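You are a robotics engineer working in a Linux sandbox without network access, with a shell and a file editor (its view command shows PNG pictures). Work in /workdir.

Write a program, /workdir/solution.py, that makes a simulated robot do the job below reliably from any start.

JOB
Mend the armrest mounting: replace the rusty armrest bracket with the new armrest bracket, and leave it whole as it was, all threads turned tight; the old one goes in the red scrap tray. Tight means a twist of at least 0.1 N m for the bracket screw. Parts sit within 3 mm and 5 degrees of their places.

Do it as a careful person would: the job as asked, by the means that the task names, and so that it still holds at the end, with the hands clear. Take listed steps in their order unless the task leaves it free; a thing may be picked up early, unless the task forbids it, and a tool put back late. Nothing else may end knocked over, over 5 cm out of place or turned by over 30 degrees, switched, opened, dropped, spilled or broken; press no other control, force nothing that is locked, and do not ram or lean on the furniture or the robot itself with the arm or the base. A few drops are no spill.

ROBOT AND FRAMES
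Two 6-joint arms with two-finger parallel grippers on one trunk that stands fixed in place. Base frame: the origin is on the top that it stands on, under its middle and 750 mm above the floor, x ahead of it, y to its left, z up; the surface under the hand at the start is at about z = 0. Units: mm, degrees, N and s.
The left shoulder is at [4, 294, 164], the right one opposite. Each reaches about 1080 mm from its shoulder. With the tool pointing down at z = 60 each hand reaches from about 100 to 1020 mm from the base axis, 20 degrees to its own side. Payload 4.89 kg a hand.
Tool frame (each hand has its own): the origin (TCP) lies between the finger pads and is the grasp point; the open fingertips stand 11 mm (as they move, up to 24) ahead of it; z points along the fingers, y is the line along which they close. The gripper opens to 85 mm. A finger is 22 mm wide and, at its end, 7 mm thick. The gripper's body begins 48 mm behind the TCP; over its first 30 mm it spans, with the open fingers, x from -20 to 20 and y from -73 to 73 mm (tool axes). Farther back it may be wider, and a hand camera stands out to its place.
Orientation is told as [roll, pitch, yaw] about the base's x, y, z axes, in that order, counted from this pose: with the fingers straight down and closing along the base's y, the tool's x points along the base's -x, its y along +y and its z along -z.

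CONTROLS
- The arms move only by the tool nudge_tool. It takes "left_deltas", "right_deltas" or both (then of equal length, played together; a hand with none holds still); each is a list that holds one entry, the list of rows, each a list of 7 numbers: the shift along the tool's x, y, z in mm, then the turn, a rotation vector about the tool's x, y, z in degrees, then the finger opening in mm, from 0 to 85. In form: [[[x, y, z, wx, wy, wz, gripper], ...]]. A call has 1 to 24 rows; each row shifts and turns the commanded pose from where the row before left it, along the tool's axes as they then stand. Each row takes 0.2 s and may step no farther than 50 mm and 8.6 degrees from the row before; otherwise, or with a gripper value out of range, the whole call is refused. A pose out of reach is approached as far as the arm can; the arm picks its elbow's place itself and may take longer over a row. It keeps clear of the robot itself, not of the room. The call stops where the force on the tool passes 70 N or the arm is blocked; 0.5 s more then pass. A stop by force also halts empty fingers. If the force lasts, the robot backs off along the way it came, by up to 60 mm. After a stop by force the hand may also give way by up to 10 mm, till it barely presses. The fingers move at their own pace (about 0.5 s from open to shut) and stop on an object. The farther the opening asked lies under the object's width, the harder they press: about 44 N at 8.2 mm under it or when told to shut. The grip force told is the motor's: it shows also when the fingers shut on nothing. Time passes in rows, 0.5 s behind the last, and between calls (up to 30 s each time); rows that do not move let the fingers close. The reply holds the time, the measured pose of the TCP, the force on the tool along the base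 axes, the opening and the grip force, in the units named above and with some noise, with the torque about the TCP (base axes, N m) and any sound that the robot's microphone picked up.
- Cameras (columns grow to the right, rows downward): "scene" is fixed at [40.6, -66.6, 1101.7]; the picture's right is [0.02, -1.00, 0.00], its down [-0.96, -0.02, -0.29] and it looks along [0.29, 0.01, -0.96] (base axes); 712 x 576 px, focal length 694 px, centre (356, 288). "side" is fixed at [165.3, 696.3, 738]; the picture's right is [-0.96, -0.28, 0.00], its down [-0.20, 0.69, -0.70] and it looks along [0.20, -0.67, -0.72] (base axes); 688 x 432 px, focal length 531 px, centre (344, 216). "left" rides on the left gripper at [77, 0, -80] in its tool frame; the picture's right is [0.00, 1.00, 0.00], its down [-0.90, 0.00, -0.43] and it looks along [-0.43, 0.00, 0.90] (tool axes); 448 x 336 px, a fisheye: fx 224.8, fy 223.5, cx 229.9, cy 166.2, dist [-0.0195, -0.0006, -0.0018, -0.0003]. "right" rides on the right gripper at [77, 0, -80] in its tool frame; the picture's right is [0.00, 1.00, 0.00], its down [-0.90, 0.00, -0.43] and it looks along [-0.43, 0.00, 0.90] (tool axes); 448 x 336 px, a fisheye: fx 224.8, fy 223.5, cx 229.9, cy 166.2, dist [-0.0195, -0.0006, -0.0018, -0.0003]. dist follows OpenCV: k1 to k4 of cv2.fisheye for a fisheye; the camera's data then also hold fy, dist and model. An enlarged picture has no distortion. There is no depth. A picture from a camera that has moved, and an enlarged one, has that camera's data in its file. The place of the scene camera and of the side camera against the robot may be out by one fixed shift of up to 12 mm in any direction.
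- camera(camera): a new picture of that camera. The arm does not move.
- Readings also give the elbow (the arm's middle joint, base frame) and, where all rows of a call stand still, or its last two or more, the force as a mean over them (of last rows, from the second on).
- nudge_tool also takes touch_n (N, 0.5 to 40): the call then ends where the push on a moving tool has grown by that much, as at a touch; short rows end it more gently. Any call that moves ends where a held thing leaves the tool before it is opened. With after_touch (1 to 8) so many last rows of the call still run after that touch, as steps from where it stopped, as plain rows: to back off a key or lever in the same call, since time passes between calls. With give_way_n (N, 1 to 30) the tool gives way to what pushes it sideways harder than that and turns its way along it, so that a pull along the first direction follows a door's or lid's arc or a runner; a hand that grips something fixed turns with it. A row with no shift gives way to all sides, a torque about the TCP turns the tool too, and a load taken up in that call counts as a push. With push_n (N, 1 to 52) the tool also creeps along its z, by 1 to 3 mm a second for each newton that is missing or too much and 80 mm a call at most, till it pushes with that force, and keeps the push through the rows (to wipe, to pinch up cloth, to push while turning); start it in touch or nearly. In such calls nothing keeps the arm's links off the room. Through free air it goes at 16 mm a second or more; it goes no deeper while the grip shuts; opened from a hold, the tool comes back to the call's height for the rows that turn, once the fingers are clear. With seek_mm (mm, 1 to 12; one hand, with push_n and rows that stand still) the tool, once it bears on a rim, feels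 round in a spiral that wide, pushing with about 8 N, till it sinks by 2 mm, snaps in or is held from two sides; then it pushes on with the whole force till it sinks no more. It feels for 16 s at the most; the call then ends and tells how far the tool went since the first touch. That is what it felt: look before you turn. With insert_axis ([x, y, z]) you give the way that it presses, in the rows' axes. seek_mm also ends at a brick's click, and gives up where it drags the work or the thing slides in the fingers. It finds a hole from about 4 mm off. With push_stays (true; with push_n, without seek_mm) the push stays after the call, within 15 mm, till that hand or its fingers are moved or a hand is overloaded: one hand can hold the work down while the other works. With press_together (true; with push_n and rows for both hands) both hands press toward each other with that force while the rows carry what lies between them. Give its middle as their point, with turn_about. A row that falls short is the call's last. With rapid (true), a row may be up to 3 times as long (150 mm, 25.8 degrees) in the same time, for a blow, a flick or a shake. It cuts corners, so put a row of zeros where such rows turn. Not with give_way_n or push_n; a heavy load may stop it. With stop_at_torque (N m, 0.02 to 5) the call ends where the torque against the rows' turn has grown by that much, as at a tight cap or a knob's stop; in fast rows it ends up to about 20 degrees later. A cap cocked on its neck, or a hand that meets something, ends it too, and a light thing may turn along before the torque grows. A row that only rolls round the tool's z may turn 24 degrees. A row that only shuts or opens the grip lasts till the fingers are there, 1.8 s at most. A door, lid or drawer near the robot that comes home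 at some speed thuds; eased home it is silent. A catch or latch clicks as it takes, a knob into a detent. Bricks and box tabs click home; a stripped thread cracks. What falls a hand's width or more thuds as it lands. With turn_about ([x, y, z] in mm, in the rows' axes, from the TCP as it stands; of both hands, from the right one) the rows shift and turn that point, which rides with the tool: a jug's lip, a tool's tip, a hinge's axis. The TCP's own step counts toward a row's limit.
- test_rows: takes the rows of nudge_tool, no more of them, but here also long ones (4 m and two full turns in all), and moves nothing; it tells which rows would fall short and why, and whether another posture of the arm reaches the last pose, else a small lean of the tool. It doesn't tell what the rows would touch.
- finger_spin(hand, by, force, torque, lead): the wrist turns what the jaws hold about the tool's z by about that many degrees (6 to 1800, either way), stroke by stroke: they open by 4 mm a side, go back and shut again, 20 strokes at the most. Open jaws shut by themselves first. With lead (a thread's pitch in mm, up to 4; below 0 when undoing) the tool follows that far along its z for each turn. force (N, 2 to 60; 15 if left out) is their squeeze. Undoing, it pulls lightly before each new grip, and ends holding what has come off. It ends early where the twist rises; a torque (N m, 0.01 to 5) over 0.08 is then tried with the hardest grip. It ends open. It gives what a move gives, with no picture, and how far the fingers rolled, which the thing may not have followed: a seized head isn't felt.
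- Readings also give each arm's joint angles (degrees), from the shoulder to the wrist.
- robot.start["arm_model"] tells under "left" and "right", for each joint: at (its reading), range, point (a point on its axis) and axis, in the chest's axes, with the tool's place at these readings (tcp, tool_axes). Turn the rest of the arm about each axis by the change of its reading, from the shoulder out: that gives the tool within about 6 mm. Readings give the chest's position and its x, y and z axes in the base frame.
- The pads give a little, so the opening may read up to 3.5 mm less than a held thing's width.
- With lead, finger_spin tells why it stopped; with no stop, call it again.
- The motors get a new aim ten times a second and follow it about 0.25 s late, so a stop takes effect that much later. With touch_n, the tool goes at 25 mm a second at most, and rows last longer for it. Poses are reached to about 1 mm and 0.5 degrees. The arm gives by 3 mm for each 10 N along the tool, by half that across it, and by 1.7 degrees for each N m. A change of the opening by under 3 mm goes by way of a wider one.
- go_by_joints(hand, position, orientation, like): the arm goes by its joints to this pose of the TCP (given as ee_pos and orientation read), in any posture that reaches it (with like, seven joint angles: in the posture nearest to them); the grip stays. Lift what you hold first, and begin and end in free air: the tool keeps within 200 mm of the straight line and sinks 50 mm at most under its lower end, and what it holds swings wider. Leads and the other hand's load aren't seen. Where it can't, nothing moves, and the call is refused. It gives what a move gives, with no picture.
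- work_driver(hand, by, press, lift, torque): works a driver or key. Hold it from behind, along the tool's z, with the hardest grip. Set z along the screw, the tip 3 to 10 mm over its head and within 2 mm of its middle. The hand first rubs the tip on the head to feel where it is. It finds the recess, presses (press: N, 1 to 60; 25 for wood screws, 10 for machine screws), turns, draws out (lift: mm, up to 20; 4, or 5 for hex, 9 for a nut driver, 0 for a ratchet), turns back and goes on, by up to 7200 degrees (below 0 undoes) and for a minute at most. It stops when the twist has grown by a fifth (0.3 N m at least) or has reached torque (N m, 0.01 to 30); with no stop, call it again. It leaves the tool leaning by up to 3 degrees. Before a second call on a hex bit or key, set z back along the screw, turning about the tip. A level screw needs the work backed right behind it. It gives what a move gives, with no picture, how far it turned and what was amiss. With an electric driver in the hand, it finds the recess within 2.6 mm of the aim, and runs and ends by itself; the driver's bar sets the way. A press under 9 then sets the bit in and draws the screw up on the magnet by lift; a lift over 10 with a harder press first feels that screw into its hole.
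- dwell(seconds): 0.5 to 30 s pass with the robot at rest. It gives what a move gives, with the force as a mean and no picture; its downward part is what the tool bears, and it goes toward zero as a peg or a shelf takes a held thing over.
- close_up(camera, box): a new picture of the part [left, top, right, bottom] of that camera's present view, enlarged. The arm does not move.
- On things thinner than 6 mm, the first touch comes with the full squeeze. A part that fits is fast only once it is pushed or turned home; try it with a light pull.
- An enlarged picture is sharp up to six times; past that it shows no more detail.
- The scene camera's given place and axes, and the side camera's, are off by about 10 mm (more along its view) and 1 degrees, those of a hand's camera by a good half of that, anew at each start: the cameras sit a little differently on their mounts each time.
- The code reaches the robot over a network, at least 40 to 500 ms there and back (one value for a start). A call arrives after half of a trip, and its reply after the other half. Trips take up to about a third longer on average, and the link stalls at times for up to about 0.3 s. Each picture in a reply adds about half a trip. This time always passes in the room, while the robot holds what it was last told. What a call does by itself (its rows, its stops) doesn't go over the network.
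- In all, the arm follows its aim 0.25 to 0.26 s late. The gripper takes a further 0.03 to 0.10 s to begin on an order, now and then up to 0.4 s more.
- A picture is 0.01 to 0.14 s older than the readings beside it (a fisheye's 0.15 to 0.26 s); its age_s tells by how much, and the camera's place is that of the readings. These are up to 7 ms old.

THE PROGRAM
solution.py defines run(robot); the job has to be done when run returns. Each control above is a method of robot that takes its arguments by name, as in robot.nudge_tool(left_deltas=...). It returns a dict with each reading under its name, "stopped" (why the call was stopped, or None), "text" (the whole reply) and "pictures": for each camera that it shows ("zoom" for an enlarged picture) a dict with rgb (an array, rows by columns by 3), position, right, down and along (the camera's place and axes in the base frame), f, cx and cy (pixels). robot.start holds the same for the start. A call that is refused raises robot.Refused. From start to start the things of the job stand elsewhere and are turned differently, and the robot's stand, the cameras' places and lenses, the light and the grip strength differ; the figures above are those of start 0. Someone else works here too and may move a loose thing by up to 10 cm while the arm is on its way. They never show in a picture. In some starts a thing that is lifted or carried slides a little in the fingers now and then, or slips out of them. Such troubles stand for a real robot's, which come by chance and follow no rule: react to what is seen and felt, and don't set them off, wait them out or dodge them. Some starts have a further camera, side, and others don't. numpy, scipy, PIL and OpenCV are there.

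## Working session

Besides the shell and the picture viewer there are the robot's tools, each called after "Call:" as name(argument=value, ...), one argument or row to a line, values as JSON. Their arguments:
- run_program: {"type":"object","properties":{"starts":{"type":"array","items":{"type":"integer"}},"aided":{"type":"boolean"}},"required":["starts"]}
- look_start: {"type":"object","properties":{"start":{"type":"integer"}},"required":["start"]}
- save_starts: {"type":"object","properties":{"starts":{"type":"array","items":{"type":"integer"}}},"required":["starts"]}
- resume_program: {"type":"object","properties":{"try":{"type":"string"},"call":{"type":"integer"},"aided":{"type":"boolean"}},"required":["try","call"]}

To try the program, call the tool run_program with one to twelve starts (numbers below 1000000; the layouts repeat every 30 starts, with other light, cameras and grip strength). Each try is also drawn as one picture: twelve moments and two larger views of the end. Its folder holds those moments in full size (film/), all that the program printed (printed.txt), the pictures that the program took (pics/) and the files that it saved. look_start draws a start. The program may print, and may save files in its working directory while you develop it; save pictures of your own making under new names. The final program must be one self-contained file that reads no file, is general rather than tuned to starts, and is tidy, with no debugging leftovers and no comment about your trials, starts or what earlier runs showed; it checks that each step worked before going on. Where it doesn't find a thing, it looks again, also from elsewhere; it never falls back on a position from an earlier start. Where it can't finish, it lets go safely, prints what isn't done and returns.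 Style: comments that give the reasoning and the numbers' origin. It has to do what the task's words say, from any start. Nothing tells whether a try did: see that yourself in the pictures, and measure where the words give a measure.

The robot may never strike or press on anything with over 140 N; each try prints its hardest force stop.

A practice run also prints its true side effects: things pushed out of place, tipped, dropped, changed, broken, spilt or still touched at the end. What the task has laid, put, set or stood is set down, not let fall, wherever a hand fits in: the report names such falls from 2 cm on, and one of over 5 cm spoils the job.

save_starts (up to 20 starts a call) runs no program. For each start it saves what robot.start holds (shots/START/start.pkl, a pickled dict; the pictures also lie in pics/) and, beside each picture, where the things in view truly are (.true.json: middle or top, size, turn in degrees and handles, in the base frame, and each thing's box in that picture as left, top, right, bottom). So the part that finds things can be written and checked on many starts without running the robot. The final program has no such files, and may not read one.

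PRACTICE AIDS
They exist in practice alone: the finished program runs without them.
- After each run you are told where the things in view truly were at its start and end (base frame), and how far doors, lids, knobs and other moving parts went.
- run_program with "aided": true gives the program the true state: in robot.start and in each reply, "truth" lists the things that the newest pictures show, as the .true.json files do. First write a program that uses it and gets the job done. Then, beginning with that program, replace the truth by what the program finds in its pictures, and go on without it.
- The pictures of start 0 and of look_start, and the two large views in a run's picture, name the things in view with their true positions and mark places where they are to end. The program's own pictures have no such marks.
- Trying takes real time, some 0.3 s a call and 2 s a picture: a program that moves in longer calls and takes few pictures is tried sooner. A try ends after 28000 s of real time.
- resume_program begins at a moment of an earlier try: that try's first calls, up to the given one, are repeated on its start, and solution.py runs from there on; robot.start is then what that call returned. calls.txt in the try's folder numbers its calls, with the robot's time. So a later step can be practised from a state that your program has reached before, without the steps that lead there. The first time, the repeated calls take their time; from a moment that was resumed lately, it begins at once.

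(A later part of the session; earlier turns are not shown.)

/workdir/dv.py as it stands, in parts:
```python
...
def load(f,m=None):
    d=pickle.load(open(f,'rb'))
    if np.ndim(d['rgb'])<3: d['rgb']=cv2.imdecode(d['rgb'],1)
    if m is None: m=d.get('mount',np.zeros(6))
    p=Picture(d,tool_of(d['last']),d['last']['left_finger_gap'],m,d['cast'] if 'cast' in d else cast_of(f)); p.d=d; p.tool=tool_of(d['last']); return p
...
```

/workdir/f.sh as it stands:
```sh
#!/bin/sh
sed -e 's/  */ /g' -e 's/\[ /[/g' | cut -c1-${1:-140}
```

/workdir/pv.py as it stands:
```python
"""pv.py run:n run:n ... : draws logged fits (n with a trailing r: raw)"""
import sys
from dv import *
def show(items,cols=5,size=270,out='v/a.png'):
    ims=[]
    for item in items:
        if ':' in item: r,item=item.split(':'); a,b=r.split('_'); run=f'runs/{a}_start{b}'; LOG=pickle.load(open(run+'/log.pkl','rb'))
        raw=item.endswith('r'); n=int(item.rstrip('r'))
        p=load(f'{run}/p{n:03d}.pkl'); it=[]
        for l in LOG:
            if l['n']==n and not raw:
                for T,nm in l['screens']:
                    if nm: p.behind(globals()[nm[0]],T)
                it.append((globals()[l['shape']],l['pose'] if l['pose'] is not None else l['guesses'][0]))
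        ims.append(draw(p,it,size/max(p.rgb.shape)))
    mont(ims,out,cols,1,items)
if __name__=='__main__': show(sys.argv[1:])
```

Call:
run_program(
  starts=[3,5,8,10,11,13,16,19,22,25,26,28],
  aided=true,
)

```text
start 3: the program ran to its end; ended at 532 s after 334 calls; force stops 0; side effects: none; picture: runs/050_start3/film.png
truly, at the start (base frame, mm): armrest bracket middle [239.0, 84.0, 37.0], turned -63.0 degrees; armrest bracket middle [355.0, -430.0, 79.0], turned 90.0 degrees; screw cover middle [355.0, -95.0, 84.0], turned -90.0 degrees; screw cover middle [355.0, -405.0, 84.0], turned -90.0 degrees; rusty armrest bracket middle [355.0, -70.0, 79.0], turned -90.0 degrees; scrap top [248.0, 299.0, 4.0], turned -94.0 degrees; seat leaflet middle [563.0, 253.0, 133.0], turned -85.0 degrees; screw block middle [415.0, 90.0, 6.0], turned -90.0 degrees; typist seat middle [355.0, -250.0, 43.0], turned -90.0 degrees; bracket rest middle [239.0, 84.0, 14.0], turned -63.0 degrees; cross screwdriver middle [364.0, 447.0, 101.0], turned 1.0 degrees
truly, at the end (base frame, mm): armrest bracket middle [239.0, 84.0, 37.0], turned -63.0 degrees; armrest bracket middle [355.0, -430.0, 79.0], turned 90.0 degrees; bracket screw middle [416.0, 123.0, 12.0], turned -18.0 degrees; bracket screw middle [415.0, 89.0, 12.0], turned -153.0 degrees; bracket screw middle [414.0, 55.0, 12.0], turned -61.0 degrees; screw cover middle [396.0, -204.0, 79.0], turned -90.0 degrees; screw cover middle [355.0, -405.0, 84.0], turned -90.0 degrees; rusty armrest bracket middle [355.0, -70.0, 79.0], turned -90.0 degrees; scrap top [248.0, 299.0, 4.0], turned -94.0 degrees; screw block middle [415.0, 89.0, 6.0], turned -90.0 degrees; seat leaflet middle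 [563.0, 253.0, 133.0], turned -85.0 degrees; bracket rest middle [239.0, 84.0, 14.0], turned -63.0 degrees; typist seat middle [355.0, -250.0, 43.0], turned -90.0 degrees; red scrap tray middle [248.0, 299.0, 13.0], turned -94.0 degrees; cross screwdriver middle [363.0, 447.0, 101.0], turned 1.0 degrees; electric cross screwdriver middle [282.0, 448.0, 159.0], turned 1.0 degrees
truly, parts that move: way bar (green end pushed in: it drives in; red: o slides from -5 (shut) to 5 (open) mm: -5 at the start, -5 to -5 on the way, -5 at the end; electric cross screwdriver shaft turns from 0 (shut) to 360 (open) degrees: 0 at the start, -0.1 to 15223.3 on the way, 15223.1 at the end

start 5: the program ran to its end; ended at 677 s after 414 calls; force stops 0; side effects: none; picture: runs/050_start5/film.png
truly, at the start (base frame, mm): armrest bracket middle [239.0, 49.0, 37.0], turned -89.0 degrees; armrest bracket middle [405.0, -430.0, 79.0], turned 90.0 degrees; screw cover middle [405.0, -95.0, 84.0], turned -90.0 degrees; screw cover middle [405.0, -405.0, 84.0], turned -90.0 degrees; rusty armrest bracket middle [405.0, -70.0, 79.0], turned -90.0 degrees; scrap top [359.0, 264.0, 4.0], turned -77.0 degrees; seat leaflet middle [620.0, 207.0, 133.0], turned -88.0 degrees; screw block middle [465.0, 90.0, 6.0], turned -90.0 degrees; typist seat middle [405.0, -250.0, 43.0], turned -90.0 degrees; red scrap tray middle [359.0, 264.0, 13.0], turned -77.0 degrees
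truly, at the end (base frame, mm): armrest bracket middle [239.0, 49.0, 37.0], turned -89.0 degrees; armrest bracket middle [405.0, -430.0, 79.0], turned 90.0 degrees; bracket screw middle [465.0, 88.0, 12.0], turned -128.0 degrees; bracket screw middle [464.0, 56.0, 12.0], turned 32.0 degrees; screw cover middle [443.0, -205.0, 79.0], turned -90.0 degrees; screw cover middle [405.0, -405.0, 84.0], turned -90.0 degrees; rusty armrest bracket middle [405.0, -70.0, 79.0], turned -90.0 degrees; scrap top [359.0, 264.0, 4.0], turned -77.0 degrees; screw block middle [465.0, 90.0, 6.0], turned -90.0 degrees; seat leaflet middle [620.0, 207.0, 133.0], turned -88.0 degrees; bracket rest middle [239.0, 49.0, 14.0], turned -89.0 degrees; red scrap tray middle [359.0, 264.0, 13.0], turned -77.0 degrees; typist seat middle [405.0, -250.0, 43.0], turned -90.0 degrees; cross screwdriver middle [327.0, 424.0, 101.0], turned -2.0 degrees
truly, parts that move: way bar (green end pushed in: it drives in; red: o slides from -5 (shut) to 5 (open) mm: -5 at the start, -5 to -5 on the way, -5 at the end; electric cross screwdriver shaft turns from 0 (shut) to 360 (open) degrees: 0 at the start, 0 to 15469 on the way, 15468.9 at the end
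trouble: the fingers shut to 6 mm, not on the screw   [t 451, call 271]

start 8: the program ran to its end; ended at 571 s after 367 calls; force stops 0; side effects: none; picture: runs/050_start8/film.png
truly, at the start (base frame, mm): armrest bracket middle [206.0, 109.0, 37.0], turned -98.0 degrees; armrest bracket middle [355.0, -380.0, 79.0], turned 90.0 degrees; screw cover middle [355.0, -45.0, 84.0], turned -90.0 degrees; screw cover middle [355.0, -355.0, 84.0], turned -90.0 degrees; rusty armrest bracket middle [355.0, -20.0, 79.0], turned -90.0 degrees; scrap top [289.0, 337.0, 4.0], turned -94.0 degrees; seat leaflet middle [561.0, 327.0, 133.0], turned -93.0 degrees; screw block middle [415.0, 140.0, 6.0], turned -90.0 degrees; typist seat middle [355.0, -200.0, 43.0], turned -90.0 degrees
truly, at the end (base frame, mm): armrest bracket middle [206.0, 109.0, 37.0], turned -98.0 degrees; armrest bracket middle [355.0, -380.0, 79.0], turned 90.0 degrees; bracket screw middle [355.0, -45.0, 78.0], turned -131.0 degrees; bracket screw middle [421.0, -44.0, 78.0], turned -9.0 degrees; screw cover middle [395.0, -155.0, 79.0], turned -90.0 degrees; screw cover middle [355.0, -355.0, 84.0], turned -90.0 degrees; rusty armrest bracket middle [355.0, -20.0, 79.0], turned -90.0 degrees; scrap top [289.0, 337.0, 4.0], turned -94.0 degrees; typist seat middle [355.0, -200.0, 43.0], turned -90.0 degrees
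truly, parts that move: way bar (green end pushed in: it drives in; red: o slides from -5 (shut) to 5 (open) mm: -5 at the start, -5 to -5 on the way, -5 at the end; electric cross screwdriver shaft turns from 0 (shut) to 360 (open) degrees: 0 at the start, 0 to 15273.8 on the way, 15273.6 at the end
stopped: a screw is lost   [t 569, call 366]
not done: screw 1 taken out; drop; screw 2 taken out; drop; screw 3 taken out   [t 569, call 366]

start 10: the program ran to its end; ended at 995 s after 620 calls; force stops 1, the hardest at 70 N; side effects: none; picture: runs/050_start10/film.png
truly, at the start (base frame, mm): armrest bracket middle [251.0, 97.0, 37.0], turned -97.0 degrees; armrest bracket middle [405.0, -430.0, 79.0], turned 90.0 degrees; screw cover middle [405.0, -95.0, 84.0], turned -90.0 degrees; screw cover middle [405.0, -405.0, 84.0], turned -90.0 degrees; rusty armrest bracket middle [405.0, -70.0, 79.0], turned -90.0 degrees; scrap top [256.0, 260.0, 4.0], turned -93.0 degrees; seat leaflet middle [625.0, 218.0, 133.0], turned -91.0 degrees; screw block middle [465.0, 90.0, 6.0], turned -90.0 degrees; typist seat middle [405.0, -250.0, 43.0], turned -90.0 degrees; cross screwdriver middle [398.0, 422.0, 101.0], turned -15.0 degrees; electric cross screwdriver middle [317.0, 445.0, 159.0], turned -15.0 degrees; bracket rest middle [251.0, 97.0, 14.0], turned -97.0 degrees
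truly, at the end (base frame, mm): armrest bracket middle [251.0, 97.0, 37.0], turned -97.0 degrees; armrest bracket middle [405.0, -430.0, 79.0], turned 90.0 degrees; bracket screw middle [405.0, -95.0, 78.0], turned -110.0 degrees; bracket screw middle [471.0, -95.0, 78.0], turned -101.0 degrees; screw cover middle [447.0, -205.0, 79.0], turned -90.0 degrees; screw cover middle [405.0, -405.0, 84.0], turned -90.0 degrees; rusty armrest bracket middle [405.0, -70.0, 79.0], turned -90.0 degrees; scrap top [256.0, 260.0, 4.0], turned -93.0 degrees; electric cross screwdriver middle [294.0, 450.0, 159.0], turned -36.0 degrees; way bar (green end pushed in: it drives in; red: o middle [297.0, 455.0, 109.0], slid to -5.0 (shut -5.0, open 5.0); cross screwdriver middle [377.0, 465.0, 101.0], turned 8.0 degrees; electric cross screwdriver shaft middle [294.0, 453.0, 55.0], turned to 18242.8 degrees (shut 0.0, open 360.0); tool block middle [337.0, 458.0, 35.0], turned 7.0 degrees; red scrap tray middle [256.0, 260.0, 13.0], turned -93.0 degrees; typist seat middle [405.0, -250.0, 43.0], turned -90.0 degrees
truly, parts that move: way bar (green end pushed in: it drives in; red: o slides from -5 (shut) to 5 (open) mm: -5 at the start, -5 to -5 on the way, -5 at the end; electric cross screwdriver shaft turns from 0 (shut) to 360 (open) degrees: 0 at the start, 0 to 18242.8 on the way, 18242.8 at the end
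trouble: stopped in row 19 (left hand): the force on the tool passed its limit at 70 N (the readings are from after the stop); the commanded pose is now the measured one 
trouble: the hand has not got to where it was sent   [t 989, call 617]
stopped: too long   [t 993, call 619]
not done: screw 1 taken out; drop; screw 2 taken out; drop; screw 3 taken out   [t 993, call 619]

start 11: the program ran to its end; ended at 496 s after 344 calls; force stops 0; side effects: none; picture: runs/050_start11/film.png
truly, at the start (base frame, mm): armrest bracket middle [236.0, 76.0, 37.0], turned -110.0 degrees; armrest bracket middle [405.0, -430.0, 79.0], turned 90.0 degrees; screw cover middle [405.0, -95.0, 84.0], turned -90.0 degrees; screw cover middle [405.0, -405.0, 84.0], turned -90.0 degrees; rusty armrest bracket middle [405.0, -70.0, 79.0], turned -90.0 degrees; scrap top [258.0, 315.0, 4.0], turned -96.0 degrees; screw block middle [465.0, 90.0, 6.0], turned -90.0 degrees; seat leaflet middle [612.0, 281.0, 133.0], turned -90.0 degrees; typist seat middle [405.0, -250.0, 43.0], turned -90.0 degrees; bracket rest middle [236.0, 76.0, 14.0], turned -110.0 degrees; cross screwdriver middle [408.0, 457.0, 101.0], turned -2.0 degrees
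truly, at the end (base frame, mm): armrest bracket middle [236.0, 76.0, 37.0], turned -110.0 degrees; armrest bracket middle [405.0, -430.0, 79.0], turned 90.0 degrees; bracket screw middle [465.0, 57.0, 12.0], turned -151.0 degrees; screw cover middle [447.0, -206.0, 79.0], turned -90.0 degrees; screw cover middle [405.0, -405.0, 84.0], turned -90.0 degrees; rusty armrest bracket middle [405.0, -70.0, 79.0], turned -90.0 degrees; scrap top [258.0, 315.0, 4.0], turned -96.0 degrees; screw block middle [465.0, 90.0, 6.0], turned -90.0 degrees; seat leaflet middle [612.0, 281.0, 133.0], turned -90.0 degrees; bracket rest middle [236.0, 76.0, 14.0], turned -110.0 degrees; typist seat middle [405.0, -250.0, 43.0], turned -90.0 degrees; cross screwdriver middle [407.0, 457.0, 101.0], turned -2.0 degrees; red scrap tray middle [258.0, 315.0, 13.0], turned -96.0 degrees; electric cross screwdriver middle [322.0, 461.0, 159.0], turned -2.0 degrees
truly, parts that move: way bar (green end pushed in: it drives in; red: o slides from -5 (shut) to 5 (open) mm: -5 at the start, -5 to -5 on the way, -5 at the end; electric cross screwdriver shaft turns from 0 (shut) to 360 (open) degrees: 0 at the start, 0 to 14428.4 on the way, 14428.4 at the end
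trouble: the hand has not got to where it was sent   [t 268, call 176]

start 13: the program ran to its end; ended at 729 s after 424 calls; force stops 0; side effects: none; picture: runs/050_start13/film.png
truly, at the start (base frame, mm): armrest bracket middle [175.0, 75.0, 37.0], turned -83.0 degrees; armrest bracket middle [355.0, -430.0, 79.0], turned 90.0 degrees; screw cover middle [355.0, -95.0, 84.0], turned -90.0 degrees; screw cover middle [355.0, -405.0, 84.0], turned -90.0 degrees; rusty armrest bracket middle [355.0, -70.0, 79.0], turned -90.0 degrees; scrap top [273.0, 246.0, 4.0], turned -93.0 degrees; seat leaflet middle [563.0, 230.0, 133.0], turned -95.0 degrees; typist seat middle [355.0, -250.0, 43.0], turned -90.0 degrees; screw block middle [415.0, 90.0, 6.0], turned -90.0 degrees; cross screwdriver middle [343.0, 356.0, 101.0], turned -6.0 degrees; electric cross screwdriver middle [262.0, 362.0, 159.0], turned 9.0 degrees; red scrap tray middle [273.0, 246.0, 13.0], turned -93.0 degrees
truly, at the end (base frame, mm): armrest bracket middle [175.0, 75.0, 37.0], turned -83.0 degrees; armrest bracket middle [355.0, -430.0, 79.0], turned 90.0 degrees; bracket screw middle [415.0, 124.0, 12.0], turned -34.0 degrees; bracket screw middle [414.0, 90.0, 12.0], turned 18.0 degrees; bracket screw middle [415.0, 56.0, 12.0], turned -65.0 degrees; screw cover middle [394.0, -204.0, 79.0], turned -90.0 degrees; screw cover middle [355.0, -405.0, 84.0], turned -90.0 degrees; rusty armrest bracket middle [355.0, -70.0, 79.0], turned -90.0 degrees; scrap top [273.0, 246.0, 4.0], turned -93.0 degrees; screw block middle [415.0, 90.0, 6.0], turned -90.0 degrees; seat leaflet middle [563.0, 230.0, 133.0], turned -95.0 degrees; cross screwdriver middle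 [344.0, 357.0, 101.0], turned -6.0 degrees; electric cross screwdriver middle [263.0, 362.0, 159.0], turned 3.0 degrees; bracket rest middle [175.0, 75.0, 14.0], turned -83.0 degrees; red scrap tray middle [273.0, 246.0, 13.0], turned -93.0 degrees; way bar (green end pushed in: it drives in; red: o middle [262.0, 366.0, 108.0], slid to -5.0 (shut -5.0, open 5.0)
truly, parts that move: way bar (green end pushed in: it drives in; red: o slides from -5 (shut) to 5 (open) mm: -5 at the start, -5 to -5 on the way, -5 at the end; electric cross screwdriver shaft turns from 0 (shut) to 360 (open) degrees: 0 at the start, 0 to 17513.1 on the way, 17513.1 at the end
trouble: the fingers met something on the way to the screw   [t 327, call 185]
trouble: the fingers shut to 5 mm, not on the screw   [t 370, call 211]

start 16: the program ran to its end; ended at 720 s after 433 calls; force stops 0; side effects: none; picture: runs/050_start16/film.png
truly, at the start (base frame, mm): armrest bracket middle [153.0, 222.0, 37.0], turned -86.0 degrees; armrest bracket middle [355.0, -330.0, 79.0], turned 90.0 degrees; screw cover middle [355.0, 5.0, 84.0], turned -90.0 degrees; screw cover middle [355.0, -305.0, 84.0], turned -90.0 degrees; rusty armrest bracket middle [355.0, 30.0, 79.0], turned -90.0 degrees; scrap top [260.0, 388.0, 4.0], turned -98.0 degrees; seat leaflet middle [572.0, 324.0, 133.0], turned -90.0 degrees; typist seat middle [355.0, -150.0, 43.0], turned -90.0 degrees; screw block middle [415.0, 190.0, 6.0], turned -90.0 degrees; cross screwdriver middle [380.0, 555.0, 101.0], turned 8.0 degrees; electric cross screwdriver middle [297.0, 543.0, 159.0], turned 8.0 degrees; way bar (green end pushed in: it drives in; red: o middle [296.0, 548.0, 108.0], slid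 to -5.0 (shut -5.0, open 5.0)
truly, at the end (base frame, mm): armrest bracket middle [153.0, 222.0, 37.0], turned -86.0 degrees; armrest bracket middle [355.0, -330.0, 79.0], turned 90.0 degrees; bracket screw middle [415.0, 155.0, 12.0], turned 129.0 degrees; screw cover middle [396.0, -105.0, 79.0], turned -90.0 degrees; screw cover middle [355.0, -305.0, 84.0], turned -90.0 degrees; rusty armrest bracket middle [354.0, 30.0, 79.0], turned -90.0 degrees; scrap top [260.0, 388.0, 4.0], turned -98.0 degrees; screw block middle [415.0, 190.0, 6.0], turned -90.0 degrees; seat leaflet middle [575.0, 325.0, 133.0], turned -90.0 degrees; bracket rest middle [153.0, 222.0, 14.0], turned -86.0 degrees; typist seat middle [355.0, -150.0, 43.0], turned -90.0 degrees; red scrap tray middle [260.0, 388.0, 13.0], turned -98.0 degrees; electric cross screwdriver middle [295.0, 542.0, 159.0], turned 9.0 degrees; cross screwdriver middle [380.0, 555.0, 101.0], turned 8.0 degrees
truly, parts that move: way bar (green end pushed in: it drives in; red: o slides from -5 (shut) to 5 (open) mm: -5 at the start, -5 to -5 on the way, -5 at the end; electric cross screwdriver shaft turns from 0 (shut) to 360 (open) degrees: 0 at the start, 0 to 17559.2 on the way, 17559 at the end
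trouble: the fingers met something on the way to the screw   [t 451, call 267]

start 19: the program ran to its end; ended at 956 s after 561 calls; force stops 0; side effects: none; picture: runs/050_start19/film.png
truly, at the start (base frame, mm): armrest bracket middle [243.0, 101.0, 37.0], turned -96.0 degrees; armrest bracket middle [355.0, -430.0, 79.0], turned 90.0 degrees; screw cover middle [355.0, -95.0, 84.0], turned -90.0 degrees; screw cover middle [355.0, -405.0, 84.0], turned -90.0 degrees; rusty armrest bracket middle [355.0, -70.0, 79.0], turned -90.0 degrees; scrap top [287.0, 278.0, 4.0], turned -91.0 degrees; seat leaflet middle [555.0, 241.0, 133.0], turned -88.0 degrees; screw block middle [415.0, 90.0, 6.0], turned -90.0 degrees; typist seat middle [355.0, -250.0, 43.0], turned -90.0 degrees; bracket rest middle [243.0, 101.0, 14.0], turned -96.0 degrees; cross screwdriver middle [361.0, 446.0, 101.0], turned -8.0 degrees; red scrap tray middle [287.0, 278.0, 13.0], turned -91.0 degrees
truly, at the end (base frame, mm): armrest bracket middle [243.0, 101.0, 37.0], turned -96.0 degrees; armrest bracket middle [355.0, -429.0, 79.0], turned 90.0 degrees; bracket screw middle [415.0, 55.0, 12.0], turned -40.0 degrees; screw cover middle [396.0, -205.0, 79.0], turned -90.0 degrees; screw cover middle [355.0, -404.0, 84.0], turned -90.0 degrees; rusty armrest bracket middle [354.0, -70.0, 79.0], turned -90.0 degrees; scrap top [287.0, 278.0, 4.0], turned -91.0 degrees; screw block middle [415.0, 90.0, 6.0], turned -90.0 degrees; seat leaflet middle [556.0, 241.0, 133.0], turned -87.0 degrees; bracket rest middle [243.0, 101.0, 14.0], turned -96.0 degrees; red scrap tray middle [287.0, 278.0, 13.0], turned -91.0 degrees; typist seat middle [355.0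, -249.0, 43.0], turned -90.0 degrees; cross screwdriver middle [361.0, 446.0, 101.0], turned -8.0 degrees; electric cross screwdriver middle [279.0, 456.0, 159.0], turned -8.0 degrees
truly, parts that move: way bar (green end pushed in: it drives in; red: o slides from -5 (shut) to 5 (open) mm: -5 at the start, -5 to -5 on the way, -5 at the end; electric cross screwdriver shaft turns from 0 (shut) to 360 (open) degrees: 0 at the start, 0 to 15575 on the way, 15575 at the end
trouble: the fingers met something on the way to the screw   [t 474, call 270]

start 22: the program ran to its end; ended at 718 s after 449 calls; force stops 0; side effects: none; picture: runs/050_start22/film.png
truly, at the start (base frame, mm): armrest bracket middle [336.0, 167.0, 37.0], turned -91.0 degrees; armrest bracket middle [405.0, -330.0, 79.0], turned 90.0 degrees; screw cover middle [405.0, 5.0, 84.0], turned -90.0 degrees; screw cover middle [405.0, -305.0, 84.0], turned -90.0 degrees; rusty armrest bracket middle [405.0, 30.0, 79.0], turned -90.0 degrees; scrap top [362.0, 369.0, 4.0], turned -95.0 degrees; seat leaflet middle [617.0, 379.0, 133.0], turned -93.0 degrees; typist seat middle [405.0, -150.0, 43.0], turned -90.0 degrees; screw block middle [465.0, 190.0, 6.0], turned -90.0 degrees; red scrap tray middle [362.0, 369.0, 13.0], turned -95.0 degrees; bracket rest middle [336.0, 167.0, 14.0], turned -91.0 degrees; cross screwdriver middle [353.0, 515.0, 101.0], turned -3.0 degrees
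truly, at the end (base frame, mm): armrest bracket middle [336.0, 167.0, 37.0], turned -91.0 degrees; armrest bracket middle [405.0, -330.0, 79.0], turned 90.0 degrees; bracket screw middle [464.0, 223.0, 12.0], turned -95.0 degrees; bracket screw middle [465.0, 190.0, 12.0], turned 77.0 degrees; bracket screw middle [466.0, 156.0, 12.0], turned 29.0 degrees; screw cover middle [445.0, -105.0, 79.0], turned -90.0 degrees; screw cover middle [405.0, -305.0, 84.0], turned -90.0 degrees; rusty armrest bracket middle [405.0, 30.0, 79.0], turned -90.0 degrees; scrap top [362.0, 369.0, 4.0], turned -95.0 degrees; screw block middle [465.0, 190.0, 6.0], turned -90.0 degrees; bracket rest middle [336.0, 167.0, 14.0], turned -91.0 degrees; seat leaflet middle [617.0, 379.0, 133.0], turned -93.0 degrees; red scrap tray middle [362.0, 369.0, 13.0], turned -95.0 degrees; typist seat middle [405.0, -150.0, 43.0], turned -90.0 degrees; cross screwdriver middle [355.0, 514.0, 101.0], turned -3.0 degrees; electric cross screwdriver middle [274.0, 521.0, 159.0], turned -4.0 degrees
truly, parts that move: way bar (green end pushed in: it drives in; red: o slides from -5 (shut) to 5 (open) mm: -5 at the start, -5 to -5 on the way, -5 at the end; electric cross screwdriver shaft turns from 0 (shut) to 360 (open) degrees: 0.3 at the start, 0.3 to 15559.3 on the way, 15559.3 at the end

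start 25: the program ran to its end; ended at 482 s after 336 calls; force stops 0; side effects: none; picture: runs/050_start25/film.png
truly, at the start (base frame, mm): armrest bracket middle [169.0, 172.0, 37.0], turned -103.0 degrees; armrest bracket middle [355.0, -380.0, 79.0], turned 90.0 degrees; screw cover middle [355.0, -45.0, 84.0], turned -90.0 degrees; screw cover middle [355.0, -355.0, 84.0], turned -90.0 degrees; rusty armrest bracket middle [355.0, -20.0, 79.0], turned -90.0 degrees; scrap top [285.0, 335.0, 4.0], turned -90.0 degrees; typist seat middle [355.0, -200.0, 43.0], turned -90.0 degrees; seat leaflet middle [570.0, 313.0, 133.0], turned -90.0 degrees; screw block middle [415.0, 140.0, 6.0], turned -90.0 degrees
truly, at the end (base frame, mm): armrest bracket middle [169.0, 172.0, 37.0], turned -103.0 degrees; armrest bracket middle [355.0, -380.0, 79.0], turned 90.0 degrees; bracket screw middle [417.0, 175.0, 12.0], turned 66.0 degrees; bracket screw middle [415.0, 141.0, 12.0], turned 179.0 degrees; bracket screw middle [414.0, 106.0, 12.0], turned -115.0 degrees; screw cover middle [394.0, -155.0, 79.0], turned -90.0 degrees; screw cover middle [355.0, -355.0, 84.0], turned -90.0 degrees; rusty armrest bracket middle [355.0, -20.0, 79.0], turned -90.0 degrees; scrap top [285.0, 335.0, 4.0], turned -90.0 degrees; screw block middle [415.0, 140.0, 6.0], turned -91.0 degrees; seat leaflet middle [570.0, 313.0, 133.0], turned -90.0 degrees; bracket rest middle [169.0, 172.0, 14.0], turned -103.0 degrees; red scrap tray middle [285.0, 335.0, 13.0], turned -90.0 degrees; electric cross screwdriver middle [308.0, 474.0, 159.0], turned 14.0 degrees; typist seat middle [355.0, -200.0, 43.0], turned -90.0 degrees; cross screwdriver middle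 [387.0, 495.0, 101.0], turned 14.0 degrees
truly, parts that move: way bar (green end pushed in: it drives in; red: o slides from -5 (shut) to 5 (open) mm: -5 at the start, -5 to -5 on the way, -5 at the end; electric cross screwdriver shaft turns from 0 (shut) to 360 (open) degrees: 0 at the start, -0.1 to 15027.6 on the way, 15027.6 at the end

start 26: the program ran to its end; ended at 843 s after 537 calls; force stops 0; side effects: none; picture: runs/050_start26/film.png
truly, at the start (base frame, mm): armrest bracket middle [195.0, 158.0, 37.0], turned -80.0 degrees; armrest bracket middle [405.0, -330.0, 79.0], turned 90.0 degrees; screw cover middle [405.0, 5.0, 84.0], turned -90.0 degrees; screw cover middle [405.0, -305.0, 84.0], turned -90.0 degrees; rusty armrest bracket middle [405.0, 30.0, 79.0], turned -90.0 degrees; scrap top [270.0, 348.0, 4.0], turned -94.0 degrees; seat leaflet middle [611.0, 350.0, 133.0], turned -87.0 degrees; typist seat middle [405.0, -150.0, 43.0], turned -90.0 degrees; cross screwdriver middle [403.0, 535.0, 101.0], turned 5.0 degrees; screw block middle [465.0, 190.0, 6.0], turned -90.0 degrees; electric cross screwdriver middle [320.0, 528.0, 159.0], turned 5.0 degrees; way bar (green end pushed in: it drives in; red: o middle [320.0, 533.0, 108.0], slid to -5.0 (shut -5.0, open 5.0); tool block middle [362.0, 531.0, 35.0], turned 5.0 degrees; electric cross screwdriver shaft middle [320.0, 528.0, 55.0], turned to 0.0 degrees (shut 0.0, open 360.0)
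truly, at the end (base frame, mm): armrest bracket middle [195.0, 158.0, 37.0], turned -80.0 degrees; armrest bracket middle [405.0, -329.0, 79.0], turned 90.0 degrees; bracket screw middle [467.0, 190.0, 12.0], turned 139.0 degrees; bracket screw middle [471.0, 5.0, 78.0], turned 146.0 degrees; screw cover middle [445.0, -105.0, 79.0], turned -90.0 degrees; screw cover middle [405.0, -304.0, 84.0], turned -90.0 degrees; rusty armrest bracket middle [405.0, 31.0, 79.0], turned -90.0 degrees; scrap top [270.0, 348.0, 4.0], turned -94.0 degrees; screw block middle [466.0, 190.0, 6.0], turned -90.0 degrees; seat leaflet middle [611.0, 350.0, 133.0], turned -87.0 degrees; red scrap tray middle [270.0, 348.0, 13.0], turned -94.0 degrees; cross screwdriver middle [403.0, 535.0, 101.0], turned 5.0 degrees; electric cross screwdriver middle [319.0, 529.0, 159.0], turned 5.0 degrees; bracket rest middle [195.0, 158.0, 14.0], turned -80.0 degrees; way bar (green end pushed in: it drives in; red: o middle [319.0, 533.0, 108.0], slid to -5.0 (shut -5.0, open 5.0); typist seat middle [405.0, -149.0, 43.0], turned -90.0 degrees
truly, parts that move: way bar (green end pushed in: it drives in; red: o slides from -5 (shut) to 5 (open) mm: -5 at the start, -5 to -5 on the way, -5 at the end; electric cross screwdriver shaft turns from 0 (shut) to 360 (open) degrees: 0 at the start, 0 to 15068.1 on the way, 15068.1 at the end
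trouble: the fingers met something on the way to the screw   [t 262, call 164]
trouble: stopped in row 6 (left hand): the held thing left the tool; the commanded pose is now the measured one   [t 308, call 194]
trouble: the fingers shut to 5 mm, not on the screw   [t 592, call 378]
trouble: the fingers met something on the way to the screw   [t 658, call 420]
trouble: the fingers met something on the way to the screw   [t 694, call 444]
stopped: enough   [t 839, call 536]
not done: drop; screw 3 taken out   [t 839, call 536]

start 28: the program ran to its end; ended at 597 s after 414 calls; force stops 0; side effects: none; picture: runs/050_start28/film.png
truly, at the start (base frame, mm): armrest bracket middle [317.0, 83.0, 37.0], turned -81.0 degrees; armrest bracket middle [405.0, -430.0, 79.0], turned 90.0 degrees; screw cover middle [405.0, -95.0, 84.0], turned -90.0 degrees; screw cover middle [405.0, -405.0, 84.0], turned -90.0 degrees; rusty armrest bracket middle [405.0, -70.0, 79.0], turned -90.0 degrees; scrap top [311.0, 278.0, 4.0], turned -112.0 degrees; seat leaflet middle [617.0, 206.0, 133.0], turned -88.0 degrees; screw block middle [465.0, 90.0, 6.0], turned -90.0 degrees; bracket rest middle [317.0, 83.0, 14.0], turned -81.0 degrees; cross screwdriver middle [349.0, 442.0, 101.0], turned 3.0 degrees; red scrap tray middle [311.0, 278.0, 13.0], turned -112.0 degrees; typist seat middle [405.0, -250.0, 43.0], turned -90.0 degrees; electric cross screwdriver middle [265.0, 439.0, 159.0], turned 3.0 degrees; way bar (green end pushed in: it drives in; red: o middle [265.0, 444.0, 108.0], slid to -5.0 (shut -5.0, open 5.0)
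truly, at the end (base frame, mm): armrest bracket middle [317.0, 83.0, 37.0], turned -81.0 degrees; armrest bracket middle [405.0, -429.0, 79.0], turned 90.0 degrees; bracket screw middle [465.0, 87.0, 12.0], turned -87.0 degrees; bracket screw middle [464.0, 54.0, 12.0], turned -157.0 degrees; screw cover middle [446.0, -204.0, 79.0], turned -90.0 degrees; screw cover middle [405.0, -404.0, 84.0], turned -90.0 degrees; rusty armrest bracket middle [405.0, -70.0, 79.0], turned -90.0 degrees; scrap top [311.0, 278.0, 4.0], turned -112.0 degrees; screw block middle [465.0, 88.0, 6.0], turned -90.0 degrees; seat leaflet middle [617.0, 206.0, 133.0], turned -88.0 degrees; bracket rest middle [317.0, 83.0, 14.0], turned -81.0 degrees; red scrap tray middle [311.0, 278.0, 13.0], turned -112.0 degrees; typist seat middle [405.0, -249.0, 43.0], turned -90.0 degrees; cross screwdriver middle [349.0, 442.0, 101.0], turned 3.0 degrees
truly, parts that move: way bar (green end pushed in: it drives in; red: o slides from -5 (shut) to 5 (open) mm: -5 at the start, -5 to -5 on the way, -5 at the end; electric cross screwdriver shaft turns from 0 (shut) to 360 (open) degrees: 0 at the start, 0 to 14958.2 on the way, 14958.1 at the end
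trouble: the fingers met something on the way to the screw   [t 394, call 268]
```

```bash
cd /workdir; for s in 8 10; do echo == $s; sed -n '/dropped 0/,$p' runs/050_start$s/dev.txt | grep -vE 'release| (RUSTY|BLOCK|SCREW) OK' | ./f.sh 125 | head -48; done
```

```text
== 8
 dropped 0 -29 53
done: drop [t 227, call 140]
 -- recover t 227.0 call 140
 p038 BRASS NONE [195.3 146.5 70.5] tilt 0 to -180 
 p041 BRASS NONE [112.2 67.2 33.3] tilt 0 to -180 
 p044 BRASS NONE [356.2 17.9 96.6] tilt 0 to -180 
 p048 BRASS NONE [222.8 143.5 65.8] tilt 0 to -180 
 p052 BRASS NONE [276.3 -4.4 12.6] tilt 0 to -180 
 p055 BRASS NONE [192.5 147.5 52.8] tilt 0 to -180 
 p059 BRASS NONE [223.1 140.8 77.7] tilt 0 to -180 
 p062 BRASS NONE [253.4 135.1 121.2] tilt 0 to -180 
 p065 BRASS NONE [229.4 155.6 34.7] tilt 0 to -180 
 p068 BRASS NONE [230.3 151.2 15.8] tilt 0 to -180 
 p072 BRASS NONE [197.3 142.8 82.6] tilt 0 to -180 
 p075 BRASS NONE [199.7 145.3 107.2] tilt 0 to -180 
 p078 BRASS NONE [208.6 138.9 57.9] tilt 0 to -180 
 p082 BRASS NONE [108.8 69.2 17.9] tilt 0 to -180 
 p085 BRASS NONE [287.9 46. -2.5] tilt 0 to -180 
 p088 BRASS NONE [299.4 77.5 7.9] tilt 0 to -180 
 p093 BRASS OK [281.4 46.1 -0.7] tilt 75 to 180 
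 p096 BRASS NONE [293.9 47.3 50. ] tilt 0 to -180 
 p100 BRASS NONE [212.6 138.3 118. ] tilt 0 to -180 
 p103 BRASS NONE [407.3 177.9 11.2] tilt 0 to -180 
stopped: a screw is lost [t 569, call 366]
not done: screw 1 taken out; drop; screw 2 taken out; drop; screw 3 taken out [t 569, call 366]
== 10
 dropped 0 -18 65
done: drop [t 238, call 143]
 -- recover t 237.5 call 143
 p041 BRASS NONE [239.8 135.7 70.4] tilt 0 to -180 
 p044 BRASS NONE [158.1 55.2 30.3] tilt 0 to -180 
 p047 BRASS NONE [267.3 141.3 47.4] tilt 0 to -180 
 p052 BRASS NONE [424.9 -36.1 32.7] tilt 0 to -180 err [19.9 58.9 -52.8] tilt 0
 p055 BRASS OK [260. 126.3 60.5] tilt 75 to 90 
 p058 BRASS NONE [278.2 137.6 30.3] tilt 0 to -180 
 p061 BRASS NONE [282.8 122. 67.7] tilt 0 to -180 
 p065 BRASS NONE [429.1 -35.8 14.2] tilt 0 to -180 err [24.1 59.2 -71.3] tilt 0
 p068 BRASS OK [260.4 124.8 63.5] tilt 75 to 90 
 p071 BRASS NONE [272.9 135.1 104.5] tilt 0 to -180 
 p074 BRASS NONE [243.3 134.4 84.1] tilt 0 to -180 
 p077 BRASS NONE [454.1 128.9 17.2] tilt 0 to -180 
 p081 BRASS NONE [257.4 129.6 70.1] tilt 0 to -180 
 p084 BRASS NONE [294.3 113.5 105.1] tilt 0 to -180 
 p087 BRASS NONE [244.4 152.3 15.1] tilt 0 to -180 
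 p093 BRASS NONE [432. -35.8 -1.4] tilt 0 to -180 err [27. 59.2 -86.9] tilt 0
 p096 BRASS NONE [422.4 -1.7 117.6] tilt 0 to -180 
 p099 BRASS NONE [292.3 124.1 95.7] tilt 0 to -180 
 p102 BRASS NONE [334.8 34.8 18.5] tilt 0 to -180 
 p106 BRASS NONE [259.8 132.6 87.2] tilt 0 to -180 
 p109 BRASS NONE [154.3 57.7 18.3] tilt 0 to -180 
 p112 BRASS NONE [263.5 145.4 3.2] tilt 0 to -180 
 p115 BRASS NONE [257.7 144.3 25.7] tilt 0 to -180 
 p118 BRASS NONE [232.9 140.4 35.4] tilt 0 to -180 
 STOP t 647.6 [308.9, 463.0, 210.9] [0.3, -0.3, -75.7] F [-1.0, 2.6, 3.7] T [-0.15, 0.18, -0.08] gap 77.5 e commanded pose is
trouble: stopped in row 19 (left hand): the force on the tool passed its limit at 70 N (the readings are from after the stop)
 -- recover t 651.3 call 405
 p124 BRASS NONE [237.7 137.6 55.7] tilt 0 to -180 
 p127 BRASS NONE [156.6 55.6 24. ] tilt 0 to -180 
 p131 BRASS NONE [332. 35.1 20.5] tilt 0 to -180 
 p135 BRASS NONE [425.8 -36.6 28.5] tilt 0 to -180 err [20.8 58.4 -57. ] tilt 0
 p138 BRASS OK [260.8 125.8 60.5] tilt 75 to 90 
 p141 BRASS NONE [280.2 123.4 52.1] tilt 0 to -180 
 p145 BRASS NONE [430.5 -36.7 10.5] tilt 0 to -180 err [25.5 58.3 -75. ] tilt 0
 p148 BRASS OK [262.8 126.3 61.8] tilt 75 to 100 
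 p151 BRASS NONE [455. 129.3 15.2] tilt 0 to -180 
 p154 BRASS NONE [276.6 139.8 2. ] tilt 0 to -180 
 p157 BRASS NONE [276.9 142.2 22.6] tilt 0 to -180 
 p161 BRASS NONE [294.1 112.6 107.2] tilt 0 to -180 
 p165 BRASS NONE [433.5 -35.7 -2.6] tilt 0 to -180 err [28.5 59.3 -88.1] tilt 0
 p168 BRASS NONE [241.6 132.1 74.7] tilt 0 to -180 
 p171 BRASS NONE [239.5 153.3 22.8] tilt 0 to -180 
 p176 BRASS OK [267.3 127.6 52.5] tilt 75 to 100 
 p180 BRASS NONE [278.3 137.1 35.2] tilt 0 to -180 
 p183 BRASS NONE [259.9 132.7 89.1] tilt 0 to -180 
```

```bash
cd /workdir; for s in 5 11 13 16 19 26 28; do echo == $s; grep -B2 '^trouble' runs/050_start$s/dev.txt | grep -v '^--' | ./f.sh 105 | sed 's/ F \[.*//'; done
```

```text
== 5
 p061 BRASS OK [490.3 80.1 14.5] tilt 0 to -180 err [0.3 0.1 -1. ] tilt 0
 grip t 450.6 [496.9, 79.9, 32.6] [-0.4, 0.0, 0.0]
trouble: the fingers shut to 6 mm, not on the screw [t 451, call 271]
== 11
 grip t 251.1 [429.5, -12.1, 25.6] [0.0, 40.2, 90.0]
 -- lay_out t 254.7 call 170
trouble: the hand has not got to where it was sent [t 268, call 176]
== 13
 p054 BRASS OK [324. -42.4 15.4] tilt 0 to -180 
 touch t 327.4 [312.9, -23.9, 49.6] [0.0, -40.0, -60.2]
trouble: the fingers met something on the way to the screw [t 327, call 185]
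 touch t 368.0 [382.7, 0.1, 26.5] [-0.1, 25.4, 90.0]
 grip t 370.3 [381.3, 0.6, 29.6] [-0.1, 25.5, 90.0]
trouble: the fingers shut to 5 mm, not on the screw [t 370, call 211]
== 16
 p059 BRASS OK [464.1 140.9 5.9] tilt 75 to 100 err [-0.1 0.1 -0.1] tilt 75
 touch t 451.4 [462.6, 149.2, 33.9] [-0.1, 0.0, -80.1]
trouble: the fingers met something on the way to the screw [t 451, call 267]
== 19
 p060 BRASS OK [449.3 146. 6.3] tilt 75 to 90 err [-0.7 0.2 0.3] tilt 75
 touch t 473.9 [449.1, 154.0, 37.0] [0.1, 0.2, -90.0]
trouble: the fingers met something on the way to the screw [t 474, call 270]
== 26
 p039 BRASS OK [401.5 106. 5.4] tilt 75 to 120 
 touch t 262.4 [399.7, 117.0, 26.6] [0.1, 25.1, 90.2]
trouble: the fingers met something on the way to the screw [t 262, call 164]
 > heard: thud t 307.5
 STOP t 307.5 [422.7, 110.8, 153.5] [-0.6, 21.8, 48.1]
trouble: stopped in row 6 (left hand): the held thing left the tool; the commanded pose is now the measur
 p082 BRASS OK [487.6 186.9 6. ] tilt 75 to -80 err [0.9 -0.3 0.1] tilt 74
 grip t 591.5 [496.0, 182.2, 30.8] [0.0, -0.3, -0.1]
trouble: the fingers shut to 5 mm, not on the screw [t 592, call 378]
 p093 BRASS OK [489.9 184.8 5.6] tilt 75 to -90 err [0.9 0.6 -0.4] tilt 74
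 touch t 658.2 [482.1, 178.5, 37.8] [0.2, -25.4, -0.1]
trouble: the fingers met something on the way to the screw [t 658, call 420]
 p098 BRASS OK [490.1 185. 5.7] tilt 75 to -90 err [1.1 0.7 -0.2] tilt 74
 touch t 694.5 [498.6, 173.2, 35.6] [0.0, 0.3, -30.0]
trouble: the fingers met something on the way to the screw [t 694, call 444]
== 28
 p060 BRASS OK [447.5 -5.1 15. ] tilt 0 to -180 err [-0.5 -0.1 -0.5] tilt 0
 touch t 394.2 [455.9, -5.5, 45.0] [-0.4, 24.9, -0.5]
trouble: the fingers met something on the way to the screw [t 394, call 268]
```

```bash
cd /workdir; python3 - <<'E'
from pv import *
show(['050_8:42r','43r','44r','35r','050_10:91r','92r','93r','39r'],4,300)
for r in ('050_start8','050_start10'):
    S=set()
    for f in sorted(glob.glob(f'runs/{r}/p[0-9]*.pkl'))[32:]:
        for t in pickle.load(open(f,'rb')).get('truth') or []:
            if t['name']=='bracket screw': S.add((*t['centre'],t['tilt']))
    print(S)
E
```

```text
{(421.0, -44.0, 78.0, 0), (355.0, -45.0, 78.0, 0), (289.0, -45.0, 78.0, 0), (276.0, -6.0, 4.0, 74)}
{(339.0, -95.0, 78.0, 0), (429.0, -38.0, 8.0, 180), (471.0, -95.0, 78.0, 0), (405.0, -95.0, 78.0, 0)}
```

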